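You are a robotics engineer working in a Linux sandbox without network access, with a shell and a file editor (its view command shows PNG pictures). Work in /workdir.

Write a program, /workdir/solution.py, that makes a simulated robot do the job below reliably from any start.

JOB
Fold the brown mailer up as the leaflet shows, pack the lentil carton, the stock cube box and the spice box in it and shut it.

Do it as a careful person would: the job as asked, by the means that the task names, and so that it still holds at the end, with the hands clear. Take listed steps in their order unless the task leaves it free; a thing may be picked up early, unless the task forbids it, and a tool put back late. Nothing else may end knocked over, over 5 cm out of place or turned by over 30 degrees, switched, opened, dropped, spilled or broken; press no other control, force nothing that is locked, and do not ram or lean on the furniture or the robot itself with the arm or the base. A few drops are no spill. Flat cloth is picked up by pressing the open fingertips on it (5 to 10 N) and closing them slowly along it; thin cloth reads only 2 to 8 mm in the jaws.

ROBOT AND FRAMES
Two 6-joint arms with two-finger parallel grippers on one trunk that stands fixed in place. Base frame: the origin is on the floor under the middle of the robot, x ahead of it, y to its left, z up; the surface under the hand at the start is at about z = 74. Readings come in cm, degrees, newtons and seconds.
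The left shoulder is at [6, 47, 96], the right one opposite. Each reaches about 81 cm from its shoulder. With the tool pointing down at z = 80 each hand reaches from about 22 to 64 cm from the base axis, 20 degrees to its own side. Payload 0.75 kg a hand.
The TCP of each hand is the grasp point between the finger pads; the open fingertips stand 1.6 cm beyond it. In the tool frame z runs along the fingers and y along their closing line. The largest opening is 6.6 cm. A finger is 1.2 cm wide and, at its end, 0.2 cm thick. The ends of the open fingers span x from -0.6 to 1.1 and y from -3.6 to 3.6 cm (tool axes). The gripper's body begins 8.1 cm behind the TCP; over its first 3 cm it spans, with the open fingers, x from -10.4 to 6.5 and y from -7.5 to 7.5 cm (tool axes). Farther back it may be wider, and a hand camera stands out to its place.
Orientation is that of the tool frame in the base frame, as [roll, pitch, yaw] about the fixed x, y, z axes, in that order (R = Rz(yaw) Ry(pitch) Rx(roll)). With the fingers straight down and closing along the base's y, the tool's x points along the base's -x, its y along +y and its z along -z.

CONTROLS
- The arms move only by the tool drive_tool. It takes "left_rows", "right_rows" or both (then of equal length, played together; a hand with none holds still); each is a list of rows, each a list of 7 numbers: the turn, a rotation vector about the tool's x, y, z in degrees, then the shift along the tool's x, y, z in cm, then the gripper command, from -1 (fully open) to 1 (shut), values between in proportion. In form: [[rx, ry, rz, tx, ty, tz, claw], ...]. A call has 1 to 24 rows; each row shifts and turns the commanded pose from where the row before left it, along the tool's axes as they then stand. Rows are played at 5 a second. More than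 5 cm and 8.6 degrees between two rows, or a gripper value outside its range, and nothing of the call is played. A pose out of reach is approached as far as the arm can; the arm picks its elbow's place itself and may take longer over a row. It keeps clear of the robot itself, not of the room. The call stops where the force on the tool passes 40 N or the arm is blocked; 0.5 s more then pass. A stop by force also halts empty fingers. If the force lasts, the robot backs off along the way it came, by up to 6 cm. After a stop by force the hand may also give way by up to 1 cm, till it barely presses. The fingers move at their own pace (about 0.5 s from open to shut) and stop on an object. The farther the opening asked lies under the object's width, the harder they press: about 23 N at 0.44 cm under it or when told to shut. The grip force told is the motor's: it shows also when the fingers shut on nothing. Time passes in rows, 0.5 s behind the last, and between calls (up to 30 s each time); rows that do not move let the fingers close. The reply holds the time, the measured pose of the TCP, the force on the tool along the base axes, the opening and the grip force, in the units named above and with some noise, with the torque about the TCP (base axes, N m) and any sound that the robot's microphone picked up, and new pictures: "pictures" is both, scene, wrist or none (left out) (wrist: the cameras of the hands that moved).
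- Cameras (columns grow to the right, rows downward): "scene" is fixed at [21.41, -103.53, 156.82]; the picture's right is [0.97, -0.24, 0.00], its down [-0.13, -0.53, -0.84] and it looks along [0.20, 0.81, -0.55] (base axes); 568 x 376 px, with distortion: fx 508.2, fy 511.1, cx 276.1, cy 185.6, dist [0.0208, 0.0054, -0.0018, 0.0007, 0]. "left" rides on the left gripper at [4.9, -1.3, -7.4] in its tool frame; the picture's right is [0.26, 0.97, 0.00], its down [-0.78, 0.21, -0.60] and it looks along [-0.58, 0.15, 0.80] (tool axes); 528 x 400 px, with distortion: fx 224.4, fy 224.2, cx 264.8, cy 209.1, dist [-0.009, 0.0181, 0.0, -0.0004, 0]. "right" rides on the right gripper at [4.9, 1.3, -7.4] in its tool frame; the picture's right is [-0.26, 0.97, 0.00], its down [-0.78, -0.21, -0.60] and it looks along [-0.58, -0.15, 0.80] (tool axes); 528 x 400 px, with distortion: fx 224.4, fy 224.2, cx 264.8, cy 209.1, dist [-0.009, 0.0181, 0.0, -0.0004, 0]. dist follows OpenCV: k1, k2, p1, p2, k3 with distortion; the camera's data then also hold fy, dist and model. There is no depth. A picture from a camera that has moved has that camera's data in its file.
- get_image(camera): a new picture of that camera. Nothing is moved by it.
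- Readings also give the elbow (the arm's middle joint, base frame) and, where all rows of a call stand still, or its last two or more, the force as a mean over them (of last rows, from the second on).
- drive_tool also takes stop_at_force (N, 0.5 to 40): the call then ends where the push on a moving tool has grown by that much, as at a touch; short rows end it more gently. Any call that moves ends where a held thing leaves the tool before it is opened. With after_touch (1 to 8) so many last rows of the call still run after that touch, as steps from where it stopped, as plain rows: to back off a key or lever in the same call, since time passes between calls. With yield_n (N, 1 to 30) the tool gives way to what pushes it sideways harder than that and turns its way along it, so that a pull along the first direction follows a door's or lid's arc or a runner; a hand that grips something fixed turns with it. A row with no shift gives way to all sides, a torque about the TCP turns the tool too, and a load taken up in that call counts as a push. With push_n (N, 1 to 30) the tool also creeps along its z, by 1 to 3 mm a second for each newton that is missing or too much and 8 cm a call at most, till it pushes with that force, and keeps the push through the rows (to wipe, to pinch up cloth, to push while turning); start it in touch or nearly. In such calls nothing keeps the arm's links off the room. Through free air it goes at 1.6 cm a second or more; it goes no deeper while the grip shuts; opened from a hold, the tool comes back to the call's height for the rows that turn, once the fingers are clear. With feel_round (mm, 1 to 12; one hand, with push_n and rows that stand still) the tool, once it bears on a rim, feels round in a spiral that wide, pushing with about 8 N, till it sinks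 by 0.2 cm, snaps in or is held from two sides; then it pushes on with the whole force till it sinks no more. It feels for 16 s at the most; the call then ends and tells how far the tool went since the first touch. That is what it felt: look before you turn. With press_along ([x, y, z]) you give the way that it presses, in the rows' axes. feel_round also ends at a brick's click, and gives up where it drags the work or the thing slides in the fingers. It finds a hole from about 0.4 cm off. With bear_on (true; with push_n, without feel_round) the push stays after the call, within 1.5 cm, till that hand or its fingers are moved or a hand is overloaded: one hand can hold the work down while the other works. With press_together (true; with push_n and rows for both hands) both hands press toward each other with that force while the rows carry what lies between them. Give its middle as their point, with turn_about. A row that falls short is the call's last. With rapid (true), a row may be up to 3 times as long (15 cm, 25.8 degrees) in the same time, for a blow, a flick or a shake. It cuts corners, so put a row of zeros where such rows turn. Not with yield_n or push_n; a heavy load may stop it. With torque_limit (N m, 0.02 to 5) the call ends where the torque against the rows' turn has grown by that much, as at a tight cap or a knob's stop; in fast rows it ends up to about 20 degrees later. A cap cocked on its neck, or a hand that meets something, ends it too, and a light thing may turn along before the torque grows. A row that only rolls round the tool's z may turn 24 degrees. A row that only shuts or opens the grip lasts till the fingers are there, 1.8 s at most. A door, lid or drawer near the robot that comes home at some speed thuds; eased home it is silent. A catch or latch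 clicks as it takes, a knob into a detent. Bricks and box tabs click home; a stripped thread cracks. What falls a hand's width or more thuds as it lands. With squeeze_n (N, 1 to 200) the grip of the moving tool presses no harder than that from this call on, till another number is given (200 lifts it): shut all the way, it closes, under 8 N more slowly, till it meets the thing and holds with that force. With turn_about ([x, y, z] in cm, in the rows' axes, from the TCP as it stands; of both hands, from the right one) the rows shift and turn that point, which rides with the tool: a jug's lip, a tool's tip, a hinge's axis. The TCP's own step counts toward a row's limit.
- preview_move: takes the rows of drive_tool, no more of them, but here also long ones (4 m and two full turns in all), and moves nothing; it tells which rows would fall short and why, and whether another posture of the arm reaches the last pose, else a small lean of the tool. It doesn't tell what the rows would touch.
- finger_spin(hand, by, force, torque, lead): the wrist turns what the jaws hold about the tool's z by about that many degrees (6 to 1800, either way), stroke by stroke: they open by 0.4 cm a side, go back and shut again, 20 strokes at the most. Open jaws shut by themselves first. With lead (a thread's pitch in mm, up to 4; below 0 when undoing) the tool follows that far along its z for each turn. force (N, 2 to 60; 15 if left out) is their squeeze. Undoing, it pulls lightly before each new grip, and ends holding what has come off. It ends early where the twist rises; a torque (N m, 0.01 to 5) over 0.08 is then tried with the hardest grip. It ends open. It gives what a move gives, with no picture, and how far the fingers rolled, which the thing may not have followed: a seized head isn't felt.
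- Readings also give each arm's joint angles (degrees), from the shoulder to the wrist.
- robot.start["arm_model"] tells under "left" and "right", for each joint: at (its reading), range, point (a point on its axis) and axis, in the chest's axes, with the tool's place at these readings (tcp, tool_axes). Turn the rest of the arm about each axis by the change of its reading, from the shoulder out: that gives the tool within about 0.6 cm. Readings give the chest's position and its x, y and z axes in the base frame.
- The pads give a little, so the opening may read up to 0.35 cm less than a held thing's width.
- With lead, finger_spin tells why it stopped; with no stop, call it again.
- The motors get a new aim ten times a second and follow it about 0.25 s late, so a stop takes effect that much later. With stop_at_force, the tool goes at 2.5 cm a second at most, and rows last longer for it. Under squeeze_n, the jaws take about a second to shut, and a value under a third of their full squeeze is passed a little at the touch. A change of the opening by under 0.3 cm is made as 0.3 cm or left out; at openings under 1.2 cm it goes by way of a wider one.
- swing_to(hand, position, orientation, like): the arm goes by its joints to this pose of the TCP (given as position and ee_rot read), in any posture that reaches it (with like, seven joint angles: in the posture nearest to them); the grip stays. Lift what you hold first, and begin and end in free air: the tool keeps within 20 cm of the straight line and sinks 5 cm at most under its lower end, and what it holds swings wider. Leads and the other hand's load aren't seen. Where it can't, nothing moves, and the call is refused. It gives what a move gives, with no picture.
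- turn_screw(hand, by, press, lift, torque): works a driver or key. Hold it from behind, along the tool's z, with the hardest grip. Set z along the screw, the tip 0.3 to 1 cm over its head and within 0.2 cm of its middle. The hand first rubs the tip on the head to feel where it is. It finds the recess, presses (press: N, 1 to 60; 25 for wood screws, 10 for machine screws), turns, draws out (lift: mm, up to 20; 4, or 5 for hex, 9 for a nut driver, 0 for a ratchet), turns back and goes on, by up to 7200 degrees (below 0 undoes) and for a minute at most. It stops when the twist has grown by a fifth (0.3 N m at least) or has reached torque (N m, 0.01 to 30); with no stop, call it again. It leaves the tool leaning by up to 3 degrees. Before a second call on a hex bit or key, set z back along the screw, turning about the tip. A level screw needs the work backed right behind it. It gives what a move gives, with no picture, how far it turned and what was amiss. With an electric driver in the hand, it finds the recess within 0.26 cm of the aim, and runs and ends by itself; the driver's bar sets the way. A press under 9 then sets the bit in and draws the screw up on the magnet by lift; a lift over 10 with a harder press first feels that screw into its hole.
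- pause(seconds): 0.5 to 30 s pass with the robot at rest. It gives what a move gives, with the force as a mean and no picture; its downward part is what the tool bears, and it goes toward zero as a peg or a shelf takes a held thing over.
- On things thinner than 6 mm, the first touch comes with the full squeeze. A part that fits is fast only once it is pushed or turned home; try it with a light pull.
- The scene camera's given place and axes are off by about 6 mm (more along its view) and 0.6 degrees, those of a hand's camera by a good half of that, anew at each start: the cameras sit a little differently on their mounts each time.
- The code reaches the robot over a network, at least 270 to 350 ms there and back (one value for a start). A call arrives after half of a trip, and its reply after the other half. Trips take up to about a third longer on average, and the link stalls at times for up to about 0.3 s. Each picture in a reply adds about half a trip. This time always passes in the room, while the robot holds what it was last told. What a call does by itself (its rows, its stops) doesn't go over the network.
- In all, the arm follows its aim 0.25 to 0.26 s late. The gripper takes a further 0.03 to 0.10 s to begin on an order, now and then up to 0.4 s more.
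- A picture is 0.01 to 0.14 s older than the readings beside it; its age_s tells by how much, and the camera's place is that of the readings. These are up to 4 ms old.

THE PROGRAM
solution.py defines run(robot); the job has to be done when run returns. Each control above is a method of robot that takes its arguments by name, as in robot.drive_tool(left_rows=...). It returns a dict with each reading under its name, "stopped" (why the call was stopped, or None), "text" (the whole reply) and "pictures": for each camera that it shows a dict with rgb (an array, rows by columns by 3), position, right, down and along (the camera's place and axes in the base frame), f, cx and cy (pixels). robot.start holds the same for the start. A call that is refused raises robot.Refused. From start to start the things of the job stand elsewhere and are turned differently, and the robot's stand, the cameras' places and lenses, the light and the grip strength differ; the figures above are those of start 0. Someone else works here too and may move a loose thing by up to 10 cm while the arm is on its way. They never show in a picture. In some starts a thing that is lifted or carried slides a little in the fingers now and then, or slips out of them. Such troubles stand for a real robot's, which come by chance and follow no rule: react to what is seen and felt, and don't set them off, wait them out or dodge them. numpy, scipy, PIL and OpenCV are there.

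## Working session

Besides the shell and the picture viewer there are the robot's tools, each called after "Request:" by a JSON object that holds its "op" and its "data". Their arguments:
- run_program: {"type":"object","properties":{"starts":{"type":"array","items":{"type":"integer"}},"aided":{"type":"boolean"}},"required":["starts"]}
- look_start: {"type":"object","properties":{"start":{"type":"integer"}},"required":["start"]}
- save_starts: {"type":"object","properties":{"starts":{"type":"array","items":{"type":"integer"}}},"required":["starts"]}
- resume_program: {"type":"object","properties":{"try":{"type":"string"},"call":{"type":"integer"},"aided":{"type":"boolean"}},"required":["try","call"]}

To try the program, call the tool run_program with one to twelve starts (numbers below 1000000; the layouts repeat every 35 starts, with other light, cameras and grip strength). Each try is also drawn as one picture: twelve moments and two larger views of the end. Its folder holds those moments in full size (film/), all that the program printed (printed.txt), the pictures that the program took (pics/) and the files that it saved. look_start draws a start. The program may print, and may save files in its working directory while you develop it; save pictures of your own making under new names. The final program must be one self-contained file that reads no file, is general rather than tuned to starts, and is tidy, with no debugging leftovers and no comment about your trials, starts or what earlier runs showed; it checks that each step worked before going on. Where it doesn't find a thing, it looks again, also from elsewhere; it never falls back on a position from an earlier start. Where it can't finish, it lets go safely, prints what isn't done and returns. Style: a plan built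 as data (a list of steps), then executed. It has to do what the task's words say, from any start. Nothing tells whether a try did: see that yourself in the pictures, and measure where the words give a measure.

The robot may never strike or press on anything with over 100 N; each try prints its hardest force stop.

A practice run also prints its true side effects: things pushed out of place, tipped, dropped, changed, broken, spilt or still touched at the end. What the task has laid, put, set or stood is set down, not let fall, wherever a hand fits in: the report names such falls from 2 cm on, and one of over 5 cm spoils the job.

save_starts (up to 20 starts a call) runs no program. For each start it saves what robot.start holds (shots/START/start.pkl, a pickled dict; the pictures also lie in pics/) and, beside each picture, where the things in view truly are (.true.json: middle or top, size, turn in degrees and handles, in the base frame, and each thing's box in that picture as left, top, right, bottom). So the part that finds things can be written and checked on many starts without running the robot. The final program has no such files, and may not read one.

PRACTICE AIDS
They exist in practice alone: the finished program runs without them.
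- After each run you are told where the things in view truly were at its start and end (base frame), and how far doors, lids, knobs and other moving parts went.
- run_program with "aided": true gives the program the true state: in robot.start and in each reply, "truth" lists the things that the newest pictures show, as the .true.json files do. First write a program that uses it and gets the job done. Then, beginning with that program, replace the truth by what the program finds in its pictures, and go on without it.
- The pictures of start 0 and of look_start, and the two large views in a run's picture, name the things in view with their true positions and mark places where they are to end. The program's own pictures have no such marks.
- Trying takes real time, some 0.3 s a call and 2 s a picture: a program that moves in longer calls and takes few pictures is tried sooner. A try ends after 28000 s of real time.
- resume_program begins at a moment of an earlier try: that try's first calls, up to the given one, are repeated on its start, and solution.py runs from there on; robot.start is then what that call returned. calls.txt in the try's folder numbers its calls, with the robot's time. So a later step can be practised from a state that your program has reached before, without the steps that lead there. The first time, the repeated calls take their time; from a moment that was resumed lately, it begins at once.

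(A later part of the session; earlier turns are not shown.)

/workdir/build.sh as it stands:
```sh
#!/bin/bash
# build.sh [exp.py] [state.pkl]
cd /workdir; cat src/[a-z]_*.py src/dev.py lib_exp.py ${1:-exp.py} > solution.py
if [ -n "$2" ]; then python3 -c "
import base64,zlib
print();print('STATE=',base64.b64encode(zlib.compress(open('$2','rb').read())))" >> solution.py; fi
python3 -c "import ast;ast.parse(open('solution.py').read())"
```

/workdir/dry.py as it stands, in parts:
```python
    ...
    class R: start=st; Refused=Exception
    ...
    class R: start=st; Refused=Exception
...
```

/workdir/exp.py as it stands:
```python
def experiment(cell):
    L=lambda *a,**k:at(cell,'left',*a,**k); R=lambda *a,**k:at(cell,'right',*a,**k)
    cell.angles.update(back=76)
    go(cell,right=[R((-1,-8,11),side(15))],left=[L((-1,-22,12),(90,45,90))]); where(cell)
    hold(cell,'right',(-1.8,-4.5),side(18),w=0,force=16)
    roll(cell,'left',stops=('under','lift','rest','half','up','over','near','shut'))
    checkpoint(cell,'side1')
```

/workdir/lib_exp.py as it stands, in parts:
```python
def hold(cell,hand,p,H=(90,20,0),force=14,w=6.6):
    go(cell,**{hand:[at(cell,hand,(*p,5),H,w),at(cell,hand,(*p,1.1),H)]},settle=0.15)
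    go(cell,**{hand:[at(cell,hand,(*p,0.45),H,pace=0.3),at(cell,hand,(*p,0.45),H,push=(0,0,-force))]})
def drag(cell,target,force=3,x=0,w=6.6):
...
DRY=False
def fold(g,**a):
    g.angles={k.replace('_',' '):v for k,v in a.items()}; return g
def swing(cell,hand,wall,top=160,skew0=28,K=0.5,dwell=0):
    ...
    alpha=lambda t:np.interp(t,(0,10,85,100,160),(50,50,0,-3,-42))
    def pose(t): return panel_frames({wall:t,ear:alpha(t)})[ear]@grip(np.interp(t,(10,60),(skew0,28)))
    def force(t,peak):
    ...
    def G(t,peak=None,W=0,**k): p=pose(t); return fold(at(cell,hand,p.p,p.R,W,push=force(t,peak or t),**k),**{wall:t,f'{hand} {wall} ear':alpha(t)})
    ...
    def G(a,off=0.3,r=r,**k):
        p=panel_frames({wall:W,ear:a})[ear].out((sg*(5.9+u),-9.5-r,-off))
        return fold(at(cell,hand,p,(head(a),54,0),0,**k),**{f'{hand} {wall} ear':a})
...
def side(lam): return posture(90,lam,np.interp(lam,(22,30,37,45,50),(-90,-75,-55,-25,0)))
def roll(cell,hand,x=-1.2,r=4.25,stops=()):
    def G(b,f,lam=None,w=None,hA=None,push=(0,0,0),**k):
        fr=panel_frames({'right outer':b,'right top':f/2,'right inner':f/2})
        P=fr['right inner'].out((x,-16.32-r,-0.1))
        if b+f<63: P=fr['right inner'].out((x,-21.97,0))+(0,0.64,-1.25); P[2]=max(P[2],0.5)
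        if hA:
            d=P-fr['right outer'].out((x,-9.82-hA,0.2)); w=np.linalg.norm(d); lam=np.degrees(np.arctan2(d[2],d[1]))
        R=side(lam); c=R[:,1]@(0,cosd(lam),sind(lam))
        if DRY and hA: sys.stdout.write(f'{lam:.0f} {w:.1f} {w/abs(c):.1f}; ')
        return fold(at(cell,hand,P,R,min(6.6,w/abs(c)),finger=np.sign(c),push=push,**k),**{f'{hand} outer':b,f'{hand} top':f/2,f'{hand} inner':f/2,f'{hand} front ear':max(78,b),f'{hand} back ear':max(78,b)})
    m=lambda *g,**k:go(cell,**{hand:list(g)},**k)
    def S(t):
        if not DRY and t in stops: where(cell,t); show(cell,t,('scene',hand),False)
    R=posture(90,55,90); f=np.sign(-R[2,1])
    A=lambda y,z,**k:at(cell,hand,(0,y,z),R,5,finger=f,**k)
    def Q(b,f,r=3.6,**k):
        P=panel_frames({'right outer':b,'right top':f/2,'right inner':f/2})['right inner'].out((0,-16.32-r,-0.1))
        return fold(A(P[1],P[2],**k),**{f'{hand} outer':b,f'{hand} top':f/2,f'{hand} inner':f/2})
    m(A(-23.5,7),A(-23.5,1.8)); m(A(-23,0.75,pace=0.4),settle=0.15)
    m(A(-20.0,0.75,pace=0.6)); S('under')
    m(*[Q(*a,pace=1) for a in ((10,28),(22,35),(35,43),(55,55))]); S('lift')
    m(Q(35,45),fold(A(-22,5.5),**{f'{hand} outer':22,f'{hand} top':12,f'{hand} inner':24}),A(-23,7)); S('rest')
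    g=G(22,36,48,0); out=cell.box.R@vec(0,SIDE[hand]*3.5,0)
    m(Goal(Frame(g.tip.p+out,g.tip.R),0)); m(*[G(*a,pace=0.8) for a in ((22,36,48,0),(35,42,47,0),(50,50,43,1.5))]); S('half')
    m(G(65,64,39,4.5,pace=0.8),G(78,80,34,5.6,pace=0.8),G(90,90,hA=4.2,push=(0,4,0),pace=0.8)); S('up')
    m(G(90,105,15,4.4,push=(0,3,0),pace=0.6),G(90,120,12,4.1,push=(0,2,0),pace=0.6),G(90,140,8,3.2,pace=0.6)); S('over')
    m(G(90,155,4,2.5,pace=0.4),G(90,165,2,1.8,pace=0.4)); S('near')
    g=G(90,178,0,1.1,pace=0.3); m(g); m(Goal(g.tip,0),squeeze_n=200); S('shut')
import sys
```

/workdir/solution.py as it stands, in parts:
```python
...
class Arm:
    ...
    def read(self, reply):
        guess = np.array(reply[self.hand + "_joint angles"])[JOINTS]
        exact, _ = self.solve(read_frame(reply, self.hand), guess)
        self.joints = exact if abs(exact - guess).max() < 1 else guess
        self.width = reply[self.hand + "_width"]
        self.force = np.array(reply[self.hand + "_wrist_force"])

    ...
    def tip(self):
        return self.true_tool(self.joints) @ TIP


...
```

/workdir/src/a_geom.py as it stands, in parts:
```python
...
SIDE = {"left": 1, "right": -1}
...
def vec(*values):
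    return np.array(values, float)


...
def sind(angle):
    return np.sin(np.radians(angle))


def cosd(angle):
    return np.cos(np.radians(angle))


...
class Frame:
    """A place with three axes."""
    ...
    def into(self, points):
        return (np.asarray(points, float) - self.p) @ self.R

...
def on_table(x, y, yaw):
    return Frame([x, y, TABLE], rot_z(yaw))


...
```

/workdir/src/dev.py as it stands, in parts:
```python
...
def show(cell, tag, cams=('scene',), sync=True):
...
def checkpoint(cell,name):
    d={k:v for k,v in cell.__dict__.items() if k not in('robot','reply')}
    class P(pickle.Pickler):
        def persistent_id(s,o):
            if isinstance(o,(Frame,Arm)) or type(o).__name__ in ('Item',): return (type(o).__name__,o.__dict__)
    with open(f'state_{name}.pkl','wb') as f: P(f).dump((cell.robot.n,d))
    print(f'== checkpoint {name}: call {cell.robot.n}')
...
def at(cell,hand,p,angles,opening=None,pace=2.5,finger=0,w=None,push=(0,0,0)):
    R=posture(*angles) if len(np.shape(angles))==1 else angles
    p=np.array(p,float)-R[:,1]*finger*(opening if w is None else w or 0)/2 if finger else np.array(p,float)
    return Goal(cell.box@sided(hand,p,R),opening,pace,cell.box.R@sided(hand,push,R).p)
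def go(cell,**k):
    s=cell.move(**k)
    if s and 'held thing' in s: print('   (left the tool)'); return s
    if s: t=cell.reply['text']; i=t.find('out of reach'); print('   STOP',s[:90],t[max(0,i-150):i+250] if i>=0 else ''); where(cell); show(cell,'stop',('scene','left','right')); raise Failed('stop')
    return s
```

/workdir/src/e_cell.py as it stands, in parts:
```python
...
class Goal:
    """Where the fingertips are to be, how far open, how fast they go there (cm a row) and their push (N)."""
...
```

Request:
{"op": "resume_program", "data": {"try": "runs/032_start14", "call": 288, "aided": true}}

```text
start 14: the program ran to its end; ended at 523 s after 32 calls; force stops 1, the hardest at 40 N; side effects: soup box left side is still touched; soup box left inner is still touched; picture: runs/037_start14/film.png
truly, at the start (base frame, cm): brown mailer middle [30.8, -5.0, 74.1], turned -89.0 degrees; lentil carton middle [47.6, 31.2, 74.9], turned -108.0 degrees; brown mailer inside top [31.2, -5.0, 74.3], turned -89.0 degrees; stock cube box middle [53.2, 22.5, 74.9], turned -101.0 degrees; spice box middle [52.0, -25.6, 74.9], turned -78.0 degrees; brown mailer left inner wall middle [30.5, 14.2, 74.1], turned to 0.0 degrees (shut 90.0, open 0.0); brown mailer left wall top middle [30.5, 11.0, 74.1], turned to 0.0 degrees (shut 90.0, open 0.0); brown mailer back wall middle [39.6, -4.8, 74.1], turned to -0.0 degrees (shut 90.0, open 0.0); brown mailer right outer wall middle [31.1, -17.7, 74.1], turned to -0.0 degrees (shut 90.0, open 0.0); brown mailer left outer wall middle [30.6, 7.8, 74.1], turned to -0.0 degrees (shut 90.0, open 0.0); brown mailer right back ear middle [39.7, -16.9, 74.1], turned to 0.0 degrees (shut 90.0,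 open 0.0); brown mailer left back ear middle [39.3, 7.3, 74.1], turned to 0.0 degrees (shut 90.0, open 0.0); brown mailer right wall top middle [31.1, -21.0, 74.1], turned to 0.0 degrees (shut 90.0, open 0.0); brown mailer front wall middle [22.1, -5.1, 74.1], turned to 0.0 degrees (shut 90.0, open 0.0); brown mailer right front ear middle [22.4, -17.2, 74.1], turned to -0.0 degrees (shut 90.0, open 0.0); brown mailer left front ear middle [21.9, 7.0, 74.1], turned to -0.0 degrees (shut 90.0, open 0.0)
truly, at the end (base frame, cm): brown mailer middle [41.2, 1.5, 74.1], turned -86.0 degrees; lentil carton middle [47.6, 31.2, 74.9], turned -108.0 degrees; brown mailer inside top [41.6, 1.5, 74.3], turned -86.0 degrees; stock cube box middle [53.3, 22.6, 74.9], turned -102.0 degrees; spice box middle [52.0, -25.6, 74.9], turned -78.0 degrees; brown mailer left wall top middle [40.7, 10.2, 80.2], turned to 20.0 degrees (shut 90.0, open 0.0); brown mailer left inner wall middle [40.9, 7.3, 79.6], turned to 78.6 degrees (shut 90.0, open 0.0); brown mailer left outer wall middle [40.6, 10.8, 77.0], turned to 99.5 degrees (shut 90.0, open 0.0); brown mailer left front ear middle [35.8, 8.8, 77.3], turned to 134.7 degrees (shut 90.0, open 0.0); brown mailer right front ear middle [37.6, -8.8, 77.6], turned to 78.3 degrees (shut 90.0, open 0.0); brown mailer front wall middle [34.5, 1.1, 76.9], turned to 72.7 degrees (shut 90.0, open 0.0); brown mailer left back ear middle [45.6, 9.8, 77.5], turned to 124.9 degrees (shut 90.0, open 0.0); brown mailer right outer wall middle [42.0, -11.2, 74.2], turned to 0.5 degrees (shut 90.0, open 0.0); brown mailer right back ear middle [46.4, -8.3, 77.6], turned to 75.2 degrees (shut 90.0, open 0.0); brown mailer back wall middle [48.1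, 1.9, 76.9], turned to 69.5 degrees (shut 90.0, open 0.0); brown mailer right wall top middle [42.3, -14.4, 74.2], turned to 0.5 degrees (shut 90.0, open 0.0)
truly, parts that move: brown mailer left inner wall turns from 90 (shut) to 0 (open) degrees: 0 at the start, 0 to 78.6 on the way, 78.6 at the end; brown mailer left wall top turns from 90 (shut) to 0 (open) degrees: 0 at the start, 0 to 43.7 on the way, 20 at the end; brown mailer back wall turns from 90 (shut) to 0 (open) degrees: -0 at the start, -0 to 75 on the way, 69.5 at the end; brown mailer right outer wall turns from 90 (shut) to 0 (open) degrees: -0 at the start, -0 to 0.5 on the way, 0.5 at the end; brown mailer left outer wall turns from 90 (shut) to 0 (open) degrees: -0 at the start, -0 to 100.6 on the way, 99.5 at the end; brown mailer right back ear turns from 90 (shut) to 0 (open) degrees: 0 at the start, 0 to 75.3 on the way, 75.2 at the end; brown mailer left back ear turns from 90 (shut) to 0 (open) degrees: 0 at the start, 0 to 127.4 on the way, 124.9 at the end; brown mailer right wall top turns from 90 (shut) to 0 (open) degrees: 0 at the start, 0 to 0.6 on the way, 0.5 at the end
    l [-1.1 21.9 12.1] e[-0.1 -0.1  0.1] w0.0 F[ 1. -1. -4.] | r [-0.9 -8.1 10.9] e[ 0.1 -0.1 -0.1] w3.58 F[-7. -5.  1.] 
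   under l [ 0.1 18.7  2.8] e[ 0.1  0.1 -0. ] w5.02 F[-5.  2.  3.] | r [-1.8 -4.6  0.4] e[-0.  -0.1 -0.1] w0.0 F[-2. -2. 18.] 
[under] [40.9, 1.8, 74.1] 5.1 F=79 B=75 Lfe=78 Lbe=77 Li=14 Rfe=78 Rbe=75 Ri=14
   lift l [ 0.2 10.9 11.3] e[0.2 0.1 0.1] w5.02 F[-2.  3. -3.] | r [-1.8 -4.5  0.4] e[-0.  -0.  -0.1] w0.0 F[-2. -3. 17.] 
[lift] [40.9, 1.8, 74.1] 5.1 F=79 B=75 Lfe=83 Lbe=81 Lo=64 Lt=8 Li=26 Rfe=78 Rbe=75
   rest l [-0.  21.6  9.1] e[-0.  -0.   0.1] w5.02 F[ 5. -2. -5.] | r [-1.8 -4.5  0.4] e[-0.  -0.  -0.1] w0.0 F[-1. -3. 17.] 
[rest] [40.9, 1.8, 74.1] 5.1 F=79 B=75 Lfe=78 Lbe=77 Lo=30 Lt=1 Li=16 Rfe=78 Rbe=75 Ri=14
   half l [-2.3 14.   8.8] e[ 0.1  0.2 -0.1] w2.78 F[ 0.  2. -4.] | r [-1.8 -4.5  0.4] e[-0.  -0.  -0.1] w0.0 F[-2. -3. 18.] 
[half] [40.9, 1.8, 74.1] 5.1 F=79 B=75 Lfe=82 Lbe=81 Lo=64 Lt=5 Li=21 Rfe=78 Rbe=75
   up l [-1.6  7.4  5.7] e[0.  0.  0.2] w5.34 F[-8. 10.  7.] | r [-1.8 -4.5  0.4] e[-0.  -0.  -0.1] w0.0 F[-1. -2. 18.] 
[up] [40.9, 1.8, 74.1] 5.1 F=77 B=74 Lfe=128 Lbe=116 Lo=96 Lt=44 Li=35 Rfe=78 Rbe=75
   over l [-1.   7.2  5.2] e[ 0.2 -0.6  2.3] w3.71 F[-17.  18.  29.] | r [-1.6 -4.8  0.4] e[ 0.2 -0.3 -0.1] w0.0 F[-1. -3. 17.] 
[over] [41.2, 1.5, 74.1] 4.0 F=74 B=70 Lfe=145 Lbe=127 Lo=101 Lt=22 Li=77 Rfe=78 Rbe=75
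   STOP stopped in row 4 (left hand): the force on the tool passed its limit at 40 N (the readings 
    l [-0.9  7.1  5.3] e[0. 0. 0.] w4.0 F[ 4. -4.  4.] | r [-1.6 -4.7  0.4] e[0. 0. 0.] w0.0 F[-2. -3.  0.] stopped in row 4 (left hand): the force on the tool passed its limit at 40 N (the readings are from after the stop); the commanded pose is now the measured one
[stop] [41.2, 1.5, 74.1] 3.5 F=73 B=70 Lfe=135 Lbe=125 Lo=100 Lt=20 Li=79 Rfe=78 Rbe=75
['e "solution.py", line 956, in experiment', 'File "solution.py", line 948, in roll', 'ile "solution.py", line 932, in <lambda>', 'File "solution.py", line 829, in go', '<run_path>.Failed: stop']
```

```bash
cd /workdir; python3 - <<'E'
s=open('lib_exp.py').read()
a=s.index("    m(G(65,64"); b=s.index("    g=G(90,178")
s=s[:a]+'''    m(G(62,64,39,4.5,pace=0.8),G(74,80,34,5.6,pace=0.8),G(84,92,hA=4.2,pace=0.8)); S('up')
    m(G(85,105,15,4.45,pace=0.6),G(85,120,12,4.15,pace=0.6)); S('over'); m(G(86,140,8,3.2,pace=0.6)); S('over')
    m(G(87,155,4,2.5,pace=0.4),G(88,165,2,1.8,pace=0.4)); S('near')
'''+s[b:]
open('lib_exp.py','w').write(s)
E
sed -i "s/stops=('under','lift','rest','half','up'/stops=('up'/" exp.py
./build.sh exp.py runs/032_start14/state_ears.pkl; python3 dry.py q | cut -c1-200 | tail -1
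```

```text
dry ok
```

Request:
{"op": "resume_program", "data": {"try": "runs/032_start14", "call": 288, "aided": true}}

```text
start 14: the program ran to its end; ended at 524 s after 29 calls; force stops 0; side effects: soup box is still touched; soup box left side is still touched; soup box left inner is still touched; picture: runs/038_start14/film.png
truly, at the start (base frame, cm): brown mailer middle [30.8, -5.0, 74.1], turned -89.0 degrees; lentil carton middle [47.6, 31.2, 74.9], turned -108.0 degrees; brown mailer inside top [31.2, -5.0, 74.3], turned -89.0 degrees; stock cube box middle [53.2, 22.5, 74.9], turned -101.0 degrees; spice box middle [52.0, -25.6, 74.9], turned -78.0 degrees; brown mailer left inner wall middle [30.5, 14.2, 74.1], turned to 0.0 degrees (shut 90.0, open 0.0); brown mailer left wall top middle [30.5, 11.0, 74.1], turned to 0.0 degrees (shut 90.0, open 0.0); brown mailer back wall middle [39.6, -4.8, 74.1], turned to -0.0 degrees (shut 90.0, open 0.0); brown mailer right outer wall middle [31.1, -17.7, 74.1], turned to -0.0 degrees (shut 90.0, open 0.0); brown mailer left outer wall middle [30.6, 7.8, 74.1], turned to -0.0 degrees (shut 90.0, open 0.0); brown mailer right back ear middle [39.7, -16.9, 74.1], turned to 0.0 degrees (shut 90.0, open 0.0); brown mailer left back ear middle [39.3, 7.3, 74.1], turned to 0.0 degrees (shut 90.0, open 0.0); brown mailer right wall top middle [31.1, -21.0, 74.1], turned to 0.0 degrees (shut 90.0, open 0.0); brown mailer front wall middle [22.1, -5.1, 74.1], turned to 0.0 degrees (shut 90.0, open 0.0); brown mailer right front ear middle [22.4, -17.2, 74.1], turned to -0.0 degrees (shut 90.0, open 0.0); brown mailer left front ear middle [21.9, 7.0, 74.1], turned to -0.0 degrees (shut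 90.0, open 0.0)
truly, at the end (base frame, cm): brown mailer middle [40.9, 1.6, 74.1], turned -86.0 degrees; lentil carton middle [47.6, 31.2, 74.9], turned -108.0 degrees; brown mailer inside top [41.3, 1.6, 74.3], turned -86.0 degrees; spice box middle [52.0, -25.6, 74.9], turned -78.0 degrees; brown mailer left inner wall middle [40.3, 9.8, 77.8], turned to 114.9 degrees (shut 90.0, open 0.0); brown mailer left wall top middle [40.2, 11.2, 80.2], turned to 43.1 degrees (shut 90.0, open 0.0); brown mailer left outer wall middle [40.2, 11.4, 77.1], turned to 89.5 degrees (shut 90.0, open 0.0); brown mailer left front ear middle [36.4, 10.7, 77.4], turned to 89.4 degrees (shut 90.0, open 0.0); brown mailer right front ear middle [37.8, -8.7, 77.3], turned to 78.3 degrees (shut 90.0, open 0.0); brown mailer front wall middle [34.5, 1.0, 77.0], turned to 79.4 degrees (shut 90.0, open 0.0); brown mailer right back ear middle [45.7, -8.3, 77.3], turned to 75.2 degrees (shut 90.0, open 0.0); brown mailer right outer wall middle [41.9, -11.2, 74.2], turned to 0.2 degrees (shut 90.0, open 0.0); brown mailer back wall middle [47.4, 2.1, 77.0], turned to 79.1 degrees (shut 90.0, open 0.0); brown mailer right wall top middle [42.2, -14.4, 74.2], turned to 0.6 degrees (shut 90.0, open 0.0); brown mailer left lid wing middle [48.2, 13.0, 85.6], turned to 0.3 degrees (shut 90.0, open 0.0); brown mailer right inner wall middle [42.4, -17.5, 74.9], turned to 13.9 degrees (shut 90.0, open 0.0)
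truly, parts that move: brown mailer left inner wall turns from 90 (shut) to 0 (open) degrees: 0 at the start, 0 to 114.9 on the way, 114.9 at the end; brown mailer left wall top turns from 90 (shut) to 0 (open) degrees: 0 at the start, 0 to 50.9 on the way, 43.1 at the end; brown mailer back wall turns from 90 (shut) to 0 (open) degrees: -0 at the start, -0 to 79.1 on the way, 79.1 at the end; brown mailer right outer wall turns from 90 (shut) to 0 (open) degrees: -0 at the start, -0 to 0.2 on the way, 0.2 at the end; brown mailer left outer wall turns from 90 (shut) to 0 (open) degrees: -0 at the start, -0 to 93.7 on the way, 89.5 at the end; brown mailer right back ear turns from 90 (shut) to 0 (open) degrees: 0 at the start, 0 to 75.3 on the way, 75.2 at the end; brown mailer left back ear turns from 90 (shut) to 0 (open) degrees: 0 at the start, 0 to 103.8 on the way, 89.5 at the end; brown mailer right wall top turns from 90 (shut) to 0 (open) degrees: 0 at the start, 0 to 0.6 on the way, 0.6 at the end
    l [-1.  21.9 12.1] e[-0.  -0.1  0.1] w0.0 F[ 0. -1. -4.] | r [-1.  -8.  10.9] e[ 0.  -0.  -0.1] w3.58 F[-7. -5.  1.] 
   up l [-1.7  8.3  5.8] e[0.3 0.3 0.1] w5.47 F[-6.  6.  4.] | r [-1.6 -4.4  0.4] e[ 0.2  0.1 -0. ] w0.0 F[ 0.  1. 15.] 
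[up] [40.8, 1.7, 74.1] 4.7 F=79 B=75 Lfe=109 Lbe=103 Lo=94 Lt=43 Li=35 Rfe=78 Rbe=75
   over l [-0.9  7.8  4.6] e[ 0.3 -0.   0.3] w4.19 F[-6.  6.  6.] | r [-1.6 -4.4  0.4] e[ 0.2  0.1 -0. ] w0.0 F[-0.  0. 14.] 
[over] [40.8, 1.7, 74.1] 4.7 F=78 B=76 Lfe=104 Lbe=101 Lo=93 Lt=51 Li=60 Rfe=78 Rbe=75
   over l [-0.6  8.2  3.9] e[0.6 0.2 0.8] w3.33 F[-8. 11. 13.] | r [-1.6 -4.5  0.4] e[ 0.2  0.  -0. ] w0.0 F[ 1.  0. 15.] 
[over] [40.9, 1.6, 74.1] 4.7 F=78 B=76 Lfe=96 Lbe=95 Lo=92 Lt=40 Li=94 Rfe=78 Rbe=75
   near l [-0.5  8.7  3.5] e[ 0.7 -0.1  1.5] w2.5 F[-9. 12. 22.] | r [-1.5 -4.5  0.4] e[ 0.3  0.  -0. ] w0.0 F[ 1.  0. 14.] 
[near] [40.9, 1.6, 74.1] 4.7 F=78 B=77 Lfe=89 Lbe=89 Lo=89 Lt=38 Li=111 Rfe=78 Rbe=75
   shut l [-0.5  8.9  3.4] e[ 0.7 -0.4  1.7] w2.05 F[-7.  8. 23.] | r [-1.5 -4.5  0.4] e[ 0.3 -0.  -0.1] w0.0 F[ 0. -0. 14.] 
[shut] [40.9, 1.6, 74.1] 4.5 F=79 B=79 Lfe=89 Lbe=90 Lo=90 Lt=42 Li=115 Rfe=78 Rbe=75
== checkpoint side1: call 317
```

```bash
cd /workdir; python3 - <<'E'
s=open('lib_exp.py').read()
s=s.replace("def G(b,f,lam=None,w=None,hA=None,push","def G(b,f,lam=None,w=None,r=4.4,push")
a=s.index("        if hA:"); b=s.index("        R=side(lam)")
s=s[:a]+'''        if w is None: w=(fr['right outer'].into(P)[2]+0.05)/sind(b+lam)
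'''+s[b:]
s=s.replace("        if DRY and hA: sys.stdout.write(f'{lam:.0f} {w:.1f} {w/abs(c):.1f}; ')\n","        if DRY: sys.stdout.write(f'w{w/abs(c):.1f} h{-fr[\"right outer\"].into(P-w*vec(0,cosd(lam),sind(lam)))[1]-9.82:.1f}; ')\n")
a=s.index("    m(G(62,64"); b=s.index("    g=G(90,178")
s=s[:a]+'''    m(G(60,62,39,4.5,pace=0.8),G(72,78,34,r=3.8,pace=0.8),G(82,95,24,r=3.3,pace=0.8)); S('up')
    m(G(85,115,14,r=3.2,pace=0.6)); S('over'); m(G(86,140,7,r=3.4,pace=0.6)); S('over')
    m(G(87,155,4,r=3.6,pace=0.4),G(88,165,2,r=3.8,pace=0.4)); S('near')
'''+s[b:]
s=s.replace("g=G(90,178,0,1.1,pace=0.3)","g=G(90,178,0,r=4,pace=0.3)")
open('lib_exp.py','w').write(s)
E
./build.sh exp.py runs/032_start14/state_ears.pkl; python3 dry.py q | cut -c1-160
```

```text
  dry l 6 j [ 15  36 122  96  52 -63] tip [-0.  18.6  2.8] l.shank-left inner:0.7@1
w0.0 h10.1; w0.0 h10.1; w0.0 h9.9; w2.8 h9.4; w6.1 h8.0; w5.0 h6.1; w4.2 h5.1; w3.8 h4.5; w3.2 h3.4; w2.6 h2.8; w2.1 h2.3;   dry l 4 j [  46   40   85    4   56
w1.3 h1.8;   dry l 2 j [  46   41   84    3   57 -128] tip [-1.2  9.4  2. ] l.shank-left outer:0.9@1 hands:0.8@1
  dry l 1 j [  46   41   84    3   57 -128] tip [-1.2  9.4  2. ] l.shank-left front ear:0.7@1 hands:0.8@1
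dry ok
```

Request:
{"op": "resume_program", "data": {"try": "runs/032_start14", "call": 288, "aided": true}}

```text
start 14: the program ran to its end; ended at 523 s after 29 calls; force stops 0; side effects: soup box is still touched; soup box left side is still touched; soup box left inner is still touched; picture: runs/039_start14/film.png
truly, at the start (base frame, cm): brown mailer middle [30.8, -5.0, 74.1], turned -89.0 degrees; lentil carton middle [47.6, 31.2, 74.9], turned -108.0 degrees; brown mailer inside top [31.2, -5.0, 74.3], turned -89.0 degrees; stock cube box middle [53.2, 22.5, 74.9], turned -101.0 degrees; spice box middle [52.0, -25.6, 74.9], turned -78.0 degrees; brown mailer left inner wall middle [30.5, 14.2, 74.1], turned to 0.0 degrees (shut 90.0, open 0.0); brown mailer left wall top middle [30.5, 11.0, 74.1], turned to 0.0 degrees (shut 90.0, open 0.0); brown mailer back wall middle [39.6, -4.8, 74.1], turned to -0.0 degrees (shut 90.0, open 0.0); brown mailer right outer wall middle [31.1, -17.7, 74.1], turned to -0.0 degrees (shut 90.0, open 0.0); brown mailer left outer wall middle [30.6, 7.8, 74.1], turned to -0.0 degrees (shut 90.0, open 0.0); brown mailer right back ear middle [39.7, -16.9, 74.1], turned to 0.0 degrees (shut 90.0, open 0.0); brown mailer left back ear middle [39.3, 7.3, 74.1], turned to 0.0 degrees (shut 90.0, open 0.0); brown mailer right wall top middle [31.1, -21.0, 74.1], turned to 0.0 degrees (shut 90.0, open 0.0); brown mailer front wall middle [22.1, -5.1, 74.1], turned to 0.0 degrees (shut 90.0, open 0.0); brown mailer right front ear middle [22.4, -17.2, 74.1], turned to -0.0 degrees (shut 90.0, open 0.0); brown mailer left front ear middle [21.9, 7.0, 74.1], turned to -0.0 degrees (shut 90.0, open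 0.0)
truly, at the end (base frame, cm): brown mailer middle [40.8, 1.6, 74.1], turned -85.0 degrees; lentil carton middle [47.6, 31.2, 74.9], turned -108.0 degrees; brown mailer inside top [41.2, 1.7, 74.3], turned -85.0 degrees; spice box middle [52.0, -25.6, 74.9], turned -78.0 degrees; brown mailer left wall top middle [40.1, 11.1, 80.2], turned to 36.7 degrees (shut 90.0, open 0.0); brown mailer left inner wall middle [40.2, 9.6, 78.0], turned to 113.6 degrees (shut 90.0, open 0.0); brown mailer left outer wall middle [40.0, 11.4, 77.1], turned to 90.7 degrees (shut 90.0, open 0.0); brown mailer left front ear middle [36.2, 10.7, 77.4], turned to 91.9 degrees (shut 90.0, open 0.0); brown mailer right front ear middle [37.8, -8.7, 77.4], turned to 78.4 degrees (shut 90.0, open 0.0); brown mailer front wall middle [34.4, 1.1, 77.0], turned to 78.8 degrees (shut 90.0, open 0.0); brown mailer right back ear middle [45.7, -8.2, 77.4], turned to 75.2 degrees (shut 90.0, open 0.0); brown mailer right outer wall middle [41.9, -11.1, 74.2], turned to 0.1 degrees (shut 90.0, open 0.0); brown mailer back wall middle [47.3, 2.2, 77.0], turned to 77.9 degrees (shut 90.0, open 0.0); brown mailer right wall top middle [42.2, -14.3, 74.2], turned to 0.6 degrees (shut 90.0, open 0.0); brown mailer left lid wing middle [48.3, 13.1, 85.6], turned to 0.3 degrees (shut 90.0, open 0.0); brown mailer right inner wall middle [42.4, -17.4, 74.9], turned to 13.9 degrees (shut 90.0, open 0.0)
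truly, parts that move: brown mailer left inner wall turns from 90 (shut) to 0 (open) degrees: 0 at the start, 0 to 113.6 on the way, 113.6 at the end; brown mailer left wall top turns from 90 (shut) to 0 (open) degrees: 0 at the start, 0 to 56.3 on the way, 36.7 at the end; brown mailer back wall turns from 90 (shut) to 0 (open) degrees: -0 at the start, -0 to 77.9 on the way, 77.9 at the end; brown mailer right outer wall turns from 90 (shut) to 0 (open) degrees: -0 at the start, -0 to 0.1 on the way, 0.1 at the end; brown mailer left outer wall turns from 90 (shut) to 0 (open) degrees: -0 at the start, -0 to 93.8 on the way, 90.7 at the end; brown mailer right back ear turns from 90 (shut) to 0 (open) degrees: 0 at the start, 0 to 75.3 on the way, 75.2 at the end; brown mailer left back ear turns from 90 (shut) to 0 (open) degrees: 0 at the start, 0 to 104.9 on the way, 92 at the end; brown mailer right wall top turns from 90 (shut) to 0 (open) degrees: 0 at the start, 0 to 0.6 on the way, 0.6 at the end
    l [-1.  21.9 12.1] e[-0.  -0.1  0.1] w0.0 F[ 0. -1. -4.] | r [-1.  -8.  10.9] e[ 0.  -0.  -0.1] w3.58 F[-7. -5.  1.] 
   up l [-1.2  9.   6.1] e[0.2 0.2 0.1] w4.16 F[-7.  7.  4.] | r [-1.7 -4.4  0.4] e[ 0.1  0.1 -0. ] w0.0 F[-1. -0. 15.] 
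[up] [40.8, 1.7, 74.1] 4.7 F=79 B=75 Lfe=107 Lbe=103 Lo=94 Lt=41 Li=37 Rfe=78 Rbe=75
   over l [-0.9  8.5  5.5] e[ 0.3 -0.1  0.5] w3.87 F[-6.  6.  8.] | r [-1.7 -4.5  0.4] e[ 0.1  0.  -0. ] w0.0 F[-1. -0. 14.] 
[over] [40.8, 1.7, 74.1] 4.7 F=79 B=76 Lfe=109 Lbe=105 Lo=94 Lt=56 Li=41 Rfe=78 Rbe=75
   over l [-1.   8.3  4.4] e[ 0.2 -0.3  0.6] w3.3 F[-4.  4.  6.] | r [-1.7 -4.4  0.4] e[ 0.1  0.1 -0. ] w0.0 F[-1. -0. 15.] 
[over] [40.8, 1.7, 74.1] 4.7 F=78 B=75 Lfe=92 Lbe=93 Lo=90 Lt=42 Li=89 Rfe=78 Rbe=75
   near l [-0.9  8.7  4.1] e[ 0.3 -0.4  1.7] w2.43 F[-12.  13.  23.] | r [-1.6 -4.5  0.4] e[ 0.2  0.  -0.1] w0.0 F[-0.  1. 13.] 
[near] [40.8, 1.6, 74.1] 4.7 F=78 B=76 Lfe=94 Lbe=93 Lo=91 Lt=36 Li=106 Rfe=78 Rbe=75
   shut l [-0.9  8.8  4. ] e[ 0.3 -0.5  2.1] w2.11 F[-11.  13.  29.] | r [-1.6 -4.5  0.4] e[ 0.2  0.  -0.1] w0.0 F[-1. -1. 13.] 
[shut] [40.8, 1.6, 74.1] 4.7 F=79 B=78 Lfe=92 Lbe=92 Lo=91 Lt=36 Li=113 Rfe=78 Rbe=75
== checkpoint side1: call 317
```

```bash
cd /workdir; python3 - <<'E'
s=open('lib_exp.py').read()
s=s.replace("grip(np.interp(t,(10,60),(skew0,28)))","grip(np.interp(t,(10,60,110,145),(skew0,28,28,5)))")
open('lib_exp.py','w').write(s)
E
cat > exp.py <<'E'
def experiment(cell):
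    L=lambda *a,**k:at(cell,'left',*a,**k); R=lambda *a,**k:at(cell,'right',*a,**k)
    cell.angles={'left inner':15,'right inner':15}
    hold(cell,'right',(-3,0),(70,35,0),w=5,force=22)
    swing(cell,'left','back',top=158,dwell=25); show(cell,'b',('scene','right'))
    for _ in range(2): drag(cell,on_table(42,4,4),x=-2.5,w=5); show(cell,'drag')
    checkpoint(cell,'back')
    go(cell,left=[L((-2,-8,10),(82,15,0))],right=[R((-6,-20,12),(70,10,0))])
    hold(cell,'left',(-1.2,-1),(82,20,0),w=3.6,force=22)
    swing(cell,'right','front',top=158,skew0=5,dwell=25); show(cell,'f',('scene','right'))
    checkpoint(cell,'front')
E
./build.sh exp.py runs/029_start14/state_ear.pkl; python3 dry.py q | sed 's/[lr].shank-[a-z ]*ear:0.[78]@[0-9]*//' | cut -c1-140
```

```text
  dry l 8 j [  24   47   90 -120  -60  171] tip [8.9 9.5 2.1] 
  dry l 1 j [  24   48   90 -120  -59  169] tip [ 8.9 10.1  0.8] 
  dry l 10 j [ 28  35 119 -72 -38  85] tip [ 7.7 10.3  2.6] 
  dry l 14 j [ 30  37 128 -50 -49   4] tip [ 5.5 10.4  3.1]  l.cam-left inner:0.0@5
  dry r 20 j [ 31  13 114  19  53 -84] tip [ -4. -24.  11.]  l.cam-left inner:0.0@1 r.rail-lid:-0.0@2 r.rail-right wing:0.0@2
  dry l 10 j [ 28  40 125 -61 -54 -26] tip [ 4.2 10.3  2.7]  l.cam-left inner:-0.1@4 l.rail-left inner:0.4@5 l.cam-table:0.2@5 l.rail-table:
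  dry l 10 j [ 32  35 122 -75 -39 -36] tip [ 3.3 10.2  1.8]  l.rail-left inner:0.3@2 l.rail-table:0.3@2 l.cam-left inner:0.8@1 l.cam-table:0
  dry l 14 j [ 27  38 124 -59 -50  23] tip [ 6.2 10.4  3.1]  l.rail-left inner:0.2@2 l.rail-table:0.3@2 l.cam-left inner:0.0@5 l.cam-table:0
  dry l 4 j [ 27  38 124 -59 -50  23] tip [ 6.2 10.4  3.1]  l.cam-left inner:0.4@1
  dry l 1 j [ 27  38 124 -59 -50  23] tip [ 6.2 10.4  3.1] l.cam-left inner:0.4@1
  dry r 1 j [ 44  35 114 -85 -22 -45] tip [ -8.9 -10.1   0.8] 
  dry r 10 j [ 35  40 111 -82 -44 -16] tip [ -7.7 -10.3   2.6]  r.cam-right inner:0.2@5
  dry r 14 j [ 32  43 107 -80 -49  41] tip [ -5.5 -10.4   3.1]  r.cam-right inner:0.2@5 l.shank-front:0.8@5 l.cam-front:0.6@4
  dry l 21 j [ 24   8 122  21  47 -74] tip [-4. 24. 11.] l.shank-front:0.8@1 l.cam-front:0.6@1  r.cam-right inner:0.2@1
  dry r 10 j [ 33  44 110 -66 -48  66] tip [ -4.2 -10.3   2.7]  r.cam-right inner:0.5@1 r.rail-right inner:0.4@5 r.rail-table:0.6@5
  dry r 10 j [ 37  40 108 -75 -30 106] tip [ -3.3 -10.2   1.8]  r.rail-right inner:0.3@2 r.rail-table:0.3@2
  dry r 14 j [ 34  42 112 -72 -47  22] tip [ -6.2 -10.4   3.1]  r.rail-right inner:0.2@2 r.rail-table:0.3@2 r.cam-right inner:0.2@6
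  dry r 4 j [ 34  42 112 -72 -47  22] tip [ -6.2 -10.4   3.1]  r.cam-right inner:0.4@0
  dry r 1 j [ 34  42 112 -72 -47  22] tip [ -6.2 -10.4   3.1] r.cam-right inner:0.4@1
dry ok
```

```bash
cd /workdir; sed -i 's/(10,60,110,145),(skew0,28,28,5)/(10,60,128,152),(skew0,28,28,10)/' lib_exp.py; ./build.sh exp.py runs/029_start14/state_ear.pkl; python3 dry.py q | sed 's/[lr].shank-[a-z ]*ear:0.[78]@[0-9]*//' | cut -c1-140 | grep -E "3\.[34] -?10|4\.2 -?10|ok|FAIL"
```

```text
  dry l 10 j [ 34  34 129 -49 -42 -30] tip [ 4.2 10.3  2.7]  l.cam-left inner:0.0@4 l.rail-left inner:1.0@4
  dry l 10 j [ 34  33 125 -67 -35 -41] tip [ 3.3 10.2  1.8]  l.rail-left inner:1.0@3
  dry r 10 j [ 33  43 103 -89 -44  87] tip [ -4.2 -10.3   2.7]  r.cam-right inner:0.5@1 r.rail-right inner:1.0@4
  dry r 10 j [ 36  41 104 -89 -33 118] tip [ -3.3 -10.2   1.8]  r.rail-right inner:1.0@3
dry ok
```

Request:
{"op": "resume_program", "data": {"try": "runs/029_start14", "call": 130, "aided": true}}

```text
start 14: the program ran to its end; ended at 420 s after 92 calls; force stops 0; side effects: none; picture: runs/040_start14/film.png
truly, at the start (base frame, cm): brown mailer middle [30.8, -5.0, 74.1], turned -89.0 degrees; lentil carton middle [47.6, 31.2, 74.9], turned -108.0 degrees; brown mailer inside top [31.2, -5.0, 74.3], turned -89.0 degrees; stock cube box middle [53.2, 22.5, 74.9], turned -101.0 degrees; spice box middle [52.0, -25.6, 74.9], turned -78.0 degrees; brown mailer left inner wall middle [30.5, 14.2, 74.1], turned to 0.0 degrees (shut 90.0, open 0.0); brown mailer left wall top middle [30.5, 11.0, 74.1], turned to 0.0 degrees (shut 90.0, open 0.0); brown mailer back wall middle [39.6, -4.8, 74.1], turned to -0.0 degrees (shut 90.0, open 0.0); brown mailer right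 outer wall middle [31.1, -17.7, 74.1], turned to -0.0 degrees (shut 90.0, open 0.0); brown mailer left outer wall middle [30.6, 7.8, 74.1], turned to -0.0 degrees (shut 90.0, open 0.0); brown mailer right back ear middle [39.7, -16.9, 74.1], turned to 0.0 degrees (shut 90.0, open 0.0); brown mailer left back ear middle [39.3, 7.3, 74.1], turned to 0.0 degrees (shut 90.0, open 0.0); brown mailer right wall top middle [31.1, -21.0, 74.1], turned to 0.0 degrees (shut 90.0, open 0.0); brown mailer front wall middle [22.1, -5.1, 74.1], turned to 0.0 degrees (shut 90.0, open 0.0); brown mailer right front ear middle [22.4, -17.2, 74.1], turned to -0.0 degrees (shut 90.0, open 0.0); brown mailer left front ear middle [21.9, 7.0, 74.1], turned to -0.0 degrees (shut 90.0, open 0.0)
truly, at the end (base frame, cm): brown mailer middle [40.8, 3.7, 74.2], turned -88.0 degrees; lentil carton middle [47.6, 31.2, 74.9], turned -108.0 degrees; brown mailer inside top [41.2, 3.8, 74.3], turned -88.0 degrees; stock cube box middle [57.2, 21.6, 74.9], turned -92.0 degrees; spice box middle [52.0, -25.6, 74.9], turned -78.0 degrees; brown mailer left inner wall middle [40.1, 22.8, 74.8], turned to 13.8 degrees (shut 90.0, open 0.0); brown mailer right lid wing middle [49.4, -6.8, 85.6], turned to 0.1 degrees (shut 90.0, open 0.0); brown mailer right inner wall middle [41.6, -15.3, 75.0], turned to 13.9 degrees (shut 90.0, open 0.0); brown mailer right front ear middle [35.0, -8.6, 76.9], turned to -2.6 degrees (shut 90.0, open 0.0); brown mailer left front ear middle [33.9, 15.6, 76.9], turned to -5.7 degrees (shut 90.0, open 0.0); brown mailer left wall top middle [40.2, 19.7, 74.2], turned to 0.2 degrees (shut 90.0, open 0.0); brown mailer right wall top middle [41.4, -12.2, 74.2], turned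 to 0.5 degrees (shut 90.0, open 0.0); brown mailer right outer wall middle [41.3, -9.0, 74.2], turned to 0.8 degrees (shut 90.0, open 0.0); brown mailer right back ear middle [48.2, -8.0, 76.8], turned to -11.1 degrees (shut 90.0, open 0.0); brown mailer left outer wall middle [40.3, 16.5, 74.2], turned to -0.1 degrees (shut 90.0, open 0.0); brown mailer left lid wing middle [48.6, 14.9, 85.6], turned to 0.3 degrees (shut 90.0, open 0.0)
truly, parts that move: brown mailer left inner wall turns from 90 (shut) to 0 (open) degrees: 0 at the start, -0.2 to 35.7 on the way, 13.8 at the end; brown mailer left wall top turns from 90 (shut) to 0 (open) degrees: 0 at the start, 0 to 10.2 on the way, 0.2 at the end; brown mailer back wall turns from 90 (shut) to 0 (open) degrees: -0 at the start, -0 to 146.2 on the way, 78.7 at the end; brown mailer right outer wall turns from 90 (shut) to 0 (open) degrees: -0 at the start, -0.2 to 2.4 on the way, 0.8 at the end; brown mailer left outer wall turns from 90 (shut) to 0 (open) degrees: -0 at the start, -0.2 to 2.4 on the way, -0.1 at the end; brown mailer right back ear turns from 90 (shut) to 0 (open) degrees: 0 at the start, -24.1 to 0.3 on the way, -11.1 at the end; brown mailer left back ear turns from 90 (shut) to 0 (open) degrees: 0 at the start, -31.8 to 49.1 on the way, -3.5 at the end; brown mailer right wall top turns from 90 (shut) to 0 (open) degrees: 0 at the start, -0.4 to 9.4 on the way, 0.5 at the end
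[pre] [33.5, 1.4, 74.1] 12.8 Lbe=17 Li=14 Rfe=19
[in] [33.5, 1.4, 74.1] 12.8 Lbe=49 Li=14 Rfe=19
[top] [30.7, 2.1, 74.2] -2.2 B=144 Lfe=1 Lbe=-32 Li=14 Rbe=-14 Ri=14
[top] [30.4, 2.2, 74.2] -4.0 B=146 Lfe=1 Lbe=-32 Li=14 Rbe=-24 Ri=14
[rel] [33.3, 1.3, 74.1] 12.1 Lfe=1 Lbe=-3 Li=14 Rfe=19 Ri=14
[b] [33.3, 1.3, 74.1] 12.1 Lfe=1 Lbe=-3 Li=14 Rfe=19 Rbe=-11 Ri=14
   dragged l [-2.7 11.6  0.6] e[-0.2 -0.4  0.1] w4.96 F[-6.  2.  8.] | r [ -2.3 -10.7   0.6] e[0.2 1.3 0.2] w4.96 F[-6. -5.  4.] 
[drag] [39.5, 3.3, 74.2] 3.6 Lfe=1 Lbe=-3 Li=14 Rfe=19 Rbe=-11 Ri=14
   dragged l [-2.8 11.7  0.6] e[-0.3 -0.3  0.1] w4.99 F[-7.  4.  5.] | r [ -2.7 -11.8   0.6] e[-0.2  0.2  0.1] w4.93 F[-6. -6.  4.] 
[drag] [40.6, 3.7, 74.2] 4.0 Lfe=1 Lbe=-3 Li=14 Rfe=19 Rbe=-11 Ri=14
== checkpoint back: call 189
[pre] [40.7, 3.7, 74.1] 4.0 B=79 Lfe=1 Lbe=-3 Rfe=19 Ri=14
[in] [40.7, 3.7, 74.1] 4.0 B=79 Lfe=1 Lbe=-3 Rfe=50 Ri=14
[top] [44.2, 2.7, 74.2] -12.1 F=143 B=79 Lfe=-12 Li=14 Rfe=-32 Rbe=-11 Ri=14
[top] [44.2, 2.8, 74.2] -12.1 F=144 B=79 Lfe=-17 Li=14 Rfe=-32 Rbe=-11 Ri=14
[rel] [40.8, 3.7, 74.2] 2.2 Lfe=-6 Lbe=-4 Li=14 Rfe=-3 Rbe=-11 Ri=14
[f] [40.8, 3.7, 74.2] 2.2 Lfe=-6 Li=14 Rfe=-3 Rbe=-11 Ri=14
== checkpoint front: call 222
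```

```bash
cd /workdir; python3 - <<'E'
s=open('lib_exp.py').read()
s=s.replace("grip(np.interp(t,(10,60,128,152),(skew0,28,28,10)))","grip(np.interp(t,(10,60),(skew0,28)))")
a=s.index("    m(Q(35,45),fold"); b=s.index("    g=G(90,178")
s=s[:a]+'''    m(Q(40,22),fold(A(-22,5.5),**{f'{hand} outer':30,f'{hand} top':1,f'{hand} inner':16}),A(-23,7)); S('rest')
    g=G(30,17,48,0); out=cell.box.R@vec(0,SIDE[hand]*3.5,0)
    m(Goal(Frame(g.tip.p+out,g.tip.R),0)); m(*[G(*a,pace=0.8) for a in ((30,17,48,0),(50,22,47,0),(64,27,45,0),(76,38,42,1.5))]); S('half')
    m(G(84,55,37,4.5,pace=0.8),G(87,75,30,pace=0.8),G(88,95,22,pace=0.8)); S('up')
    m(G(88,115,14,r=4.2,pace=0.6)); S('over'); m(G(88,140,7,r=4,pace=0.6)); S('over')
    m(G(88,155,4,r=4,pace=0.4),G(89,165,2,r=4,pace=0.4)); S('near')
'''+s[b:]
s=s.replace("((10,28),(22,35),(35,43),(55,55))","((10,24),(22,24),(40,24),(64,32))")
open('lib_exp.py','w').write(s)
E
cat > exp.py <<'E'
def experiment(cell):
    L=lambda *a,**k:at(cell,'left',*a,**k); R=lambda *a,**k:at(cell,'right',*a,**k)
    cell.angles.update(back=76)
    go(cell,right=[R((-1,-8,11),side(15))],left=[L((-9,-16,12),(90,40,0),0)])
    hold(cell,'right',(-1.8,-4.5),side(18),w=0,force=16)
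    H=(75,45,0)
    go(cell,left=[L((-9,-8,8),H),L((-9,-7.5,4.5),H),L((-5.9,-7.5,4.5),H,pace=0.5)]); show(cell,'F',sync=False)
    go(cell,left=[L((-8,-7.5,4.5),H,pace=0.3),L((-9,-16,10),H)]); show(cell,'F0',sync=False)
    H=(100,50,0)
    go(cell,left=[L((11,-19,11),H),L((11,-11.5,11),H),L((5.6,-11.5,11),H,pace=0.5)]); show(cell,'B',('scene','left'),sync=False)
    go(cell,left=[L((9.5,-11.5,11),H,pace=0.3),L((10,-19,11),H),L((-1,-22,12),(90,45,90))]); show(cell,'B0',('scene','left'))
    roll(cell,'left',stops=('half','up','over','near','shut'))
    checkpoint(cell,'side1')
E
./build.sh exp.py runs/032_start14/state_ears.pkl; python3 dry.py q | cut -c1-160
```

```text
  dry l 13 j [  44   27  123  127   23 -145] tip [-5.9  7.5  4.5] l.shank-front:0.7@2 l.shank-left front ear:0.7@2
  dry l 12 j [  38    7  141  113   25 -136] tip [-9. 16. 10.] l.shank-left front ear:0.7@0 l.shank-front:0.7@0
  dry l 23 j [  21   33   96   66   56 -114] tip [ 5.6 11.5 11. ] l.shank-left wing:0.7@2
  dry l 32 j [ 14  13 126  69  48 -32] tip [-1. 22. 12.] l.shank-left wing:0.6@0
  dry l 6 j [ 15  36 122  96  52 -63] tip [-0.  18.6  2.8] l.shank-left inner:0.7@1
w0.0 h10.8; w0.0 h10.8; w0.0 h10.7; w0.0 h10.5; w2.5 h9.4; w5.5 h6.8; w5.6 h5.3; w5.4 h4.3; w4.8 h3.6; w3.6 h2.8; w2.8 h2.3; w2.2 h2.1;   dry l 4 j [  46   41  
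w1.3 h1.8;   dry l 2 j [  46   41   84    3   57 -128] tip [-1.2  9.4  2. ] l.shank-left outer:0.9@1 hands:0.8@1
  dry l 1 j [  46   41   84    3   57 -128] tip [-1.2  9.4  2. ] l.shank-left front ear:0.7@1 hands:0.8@1
dry ok
```

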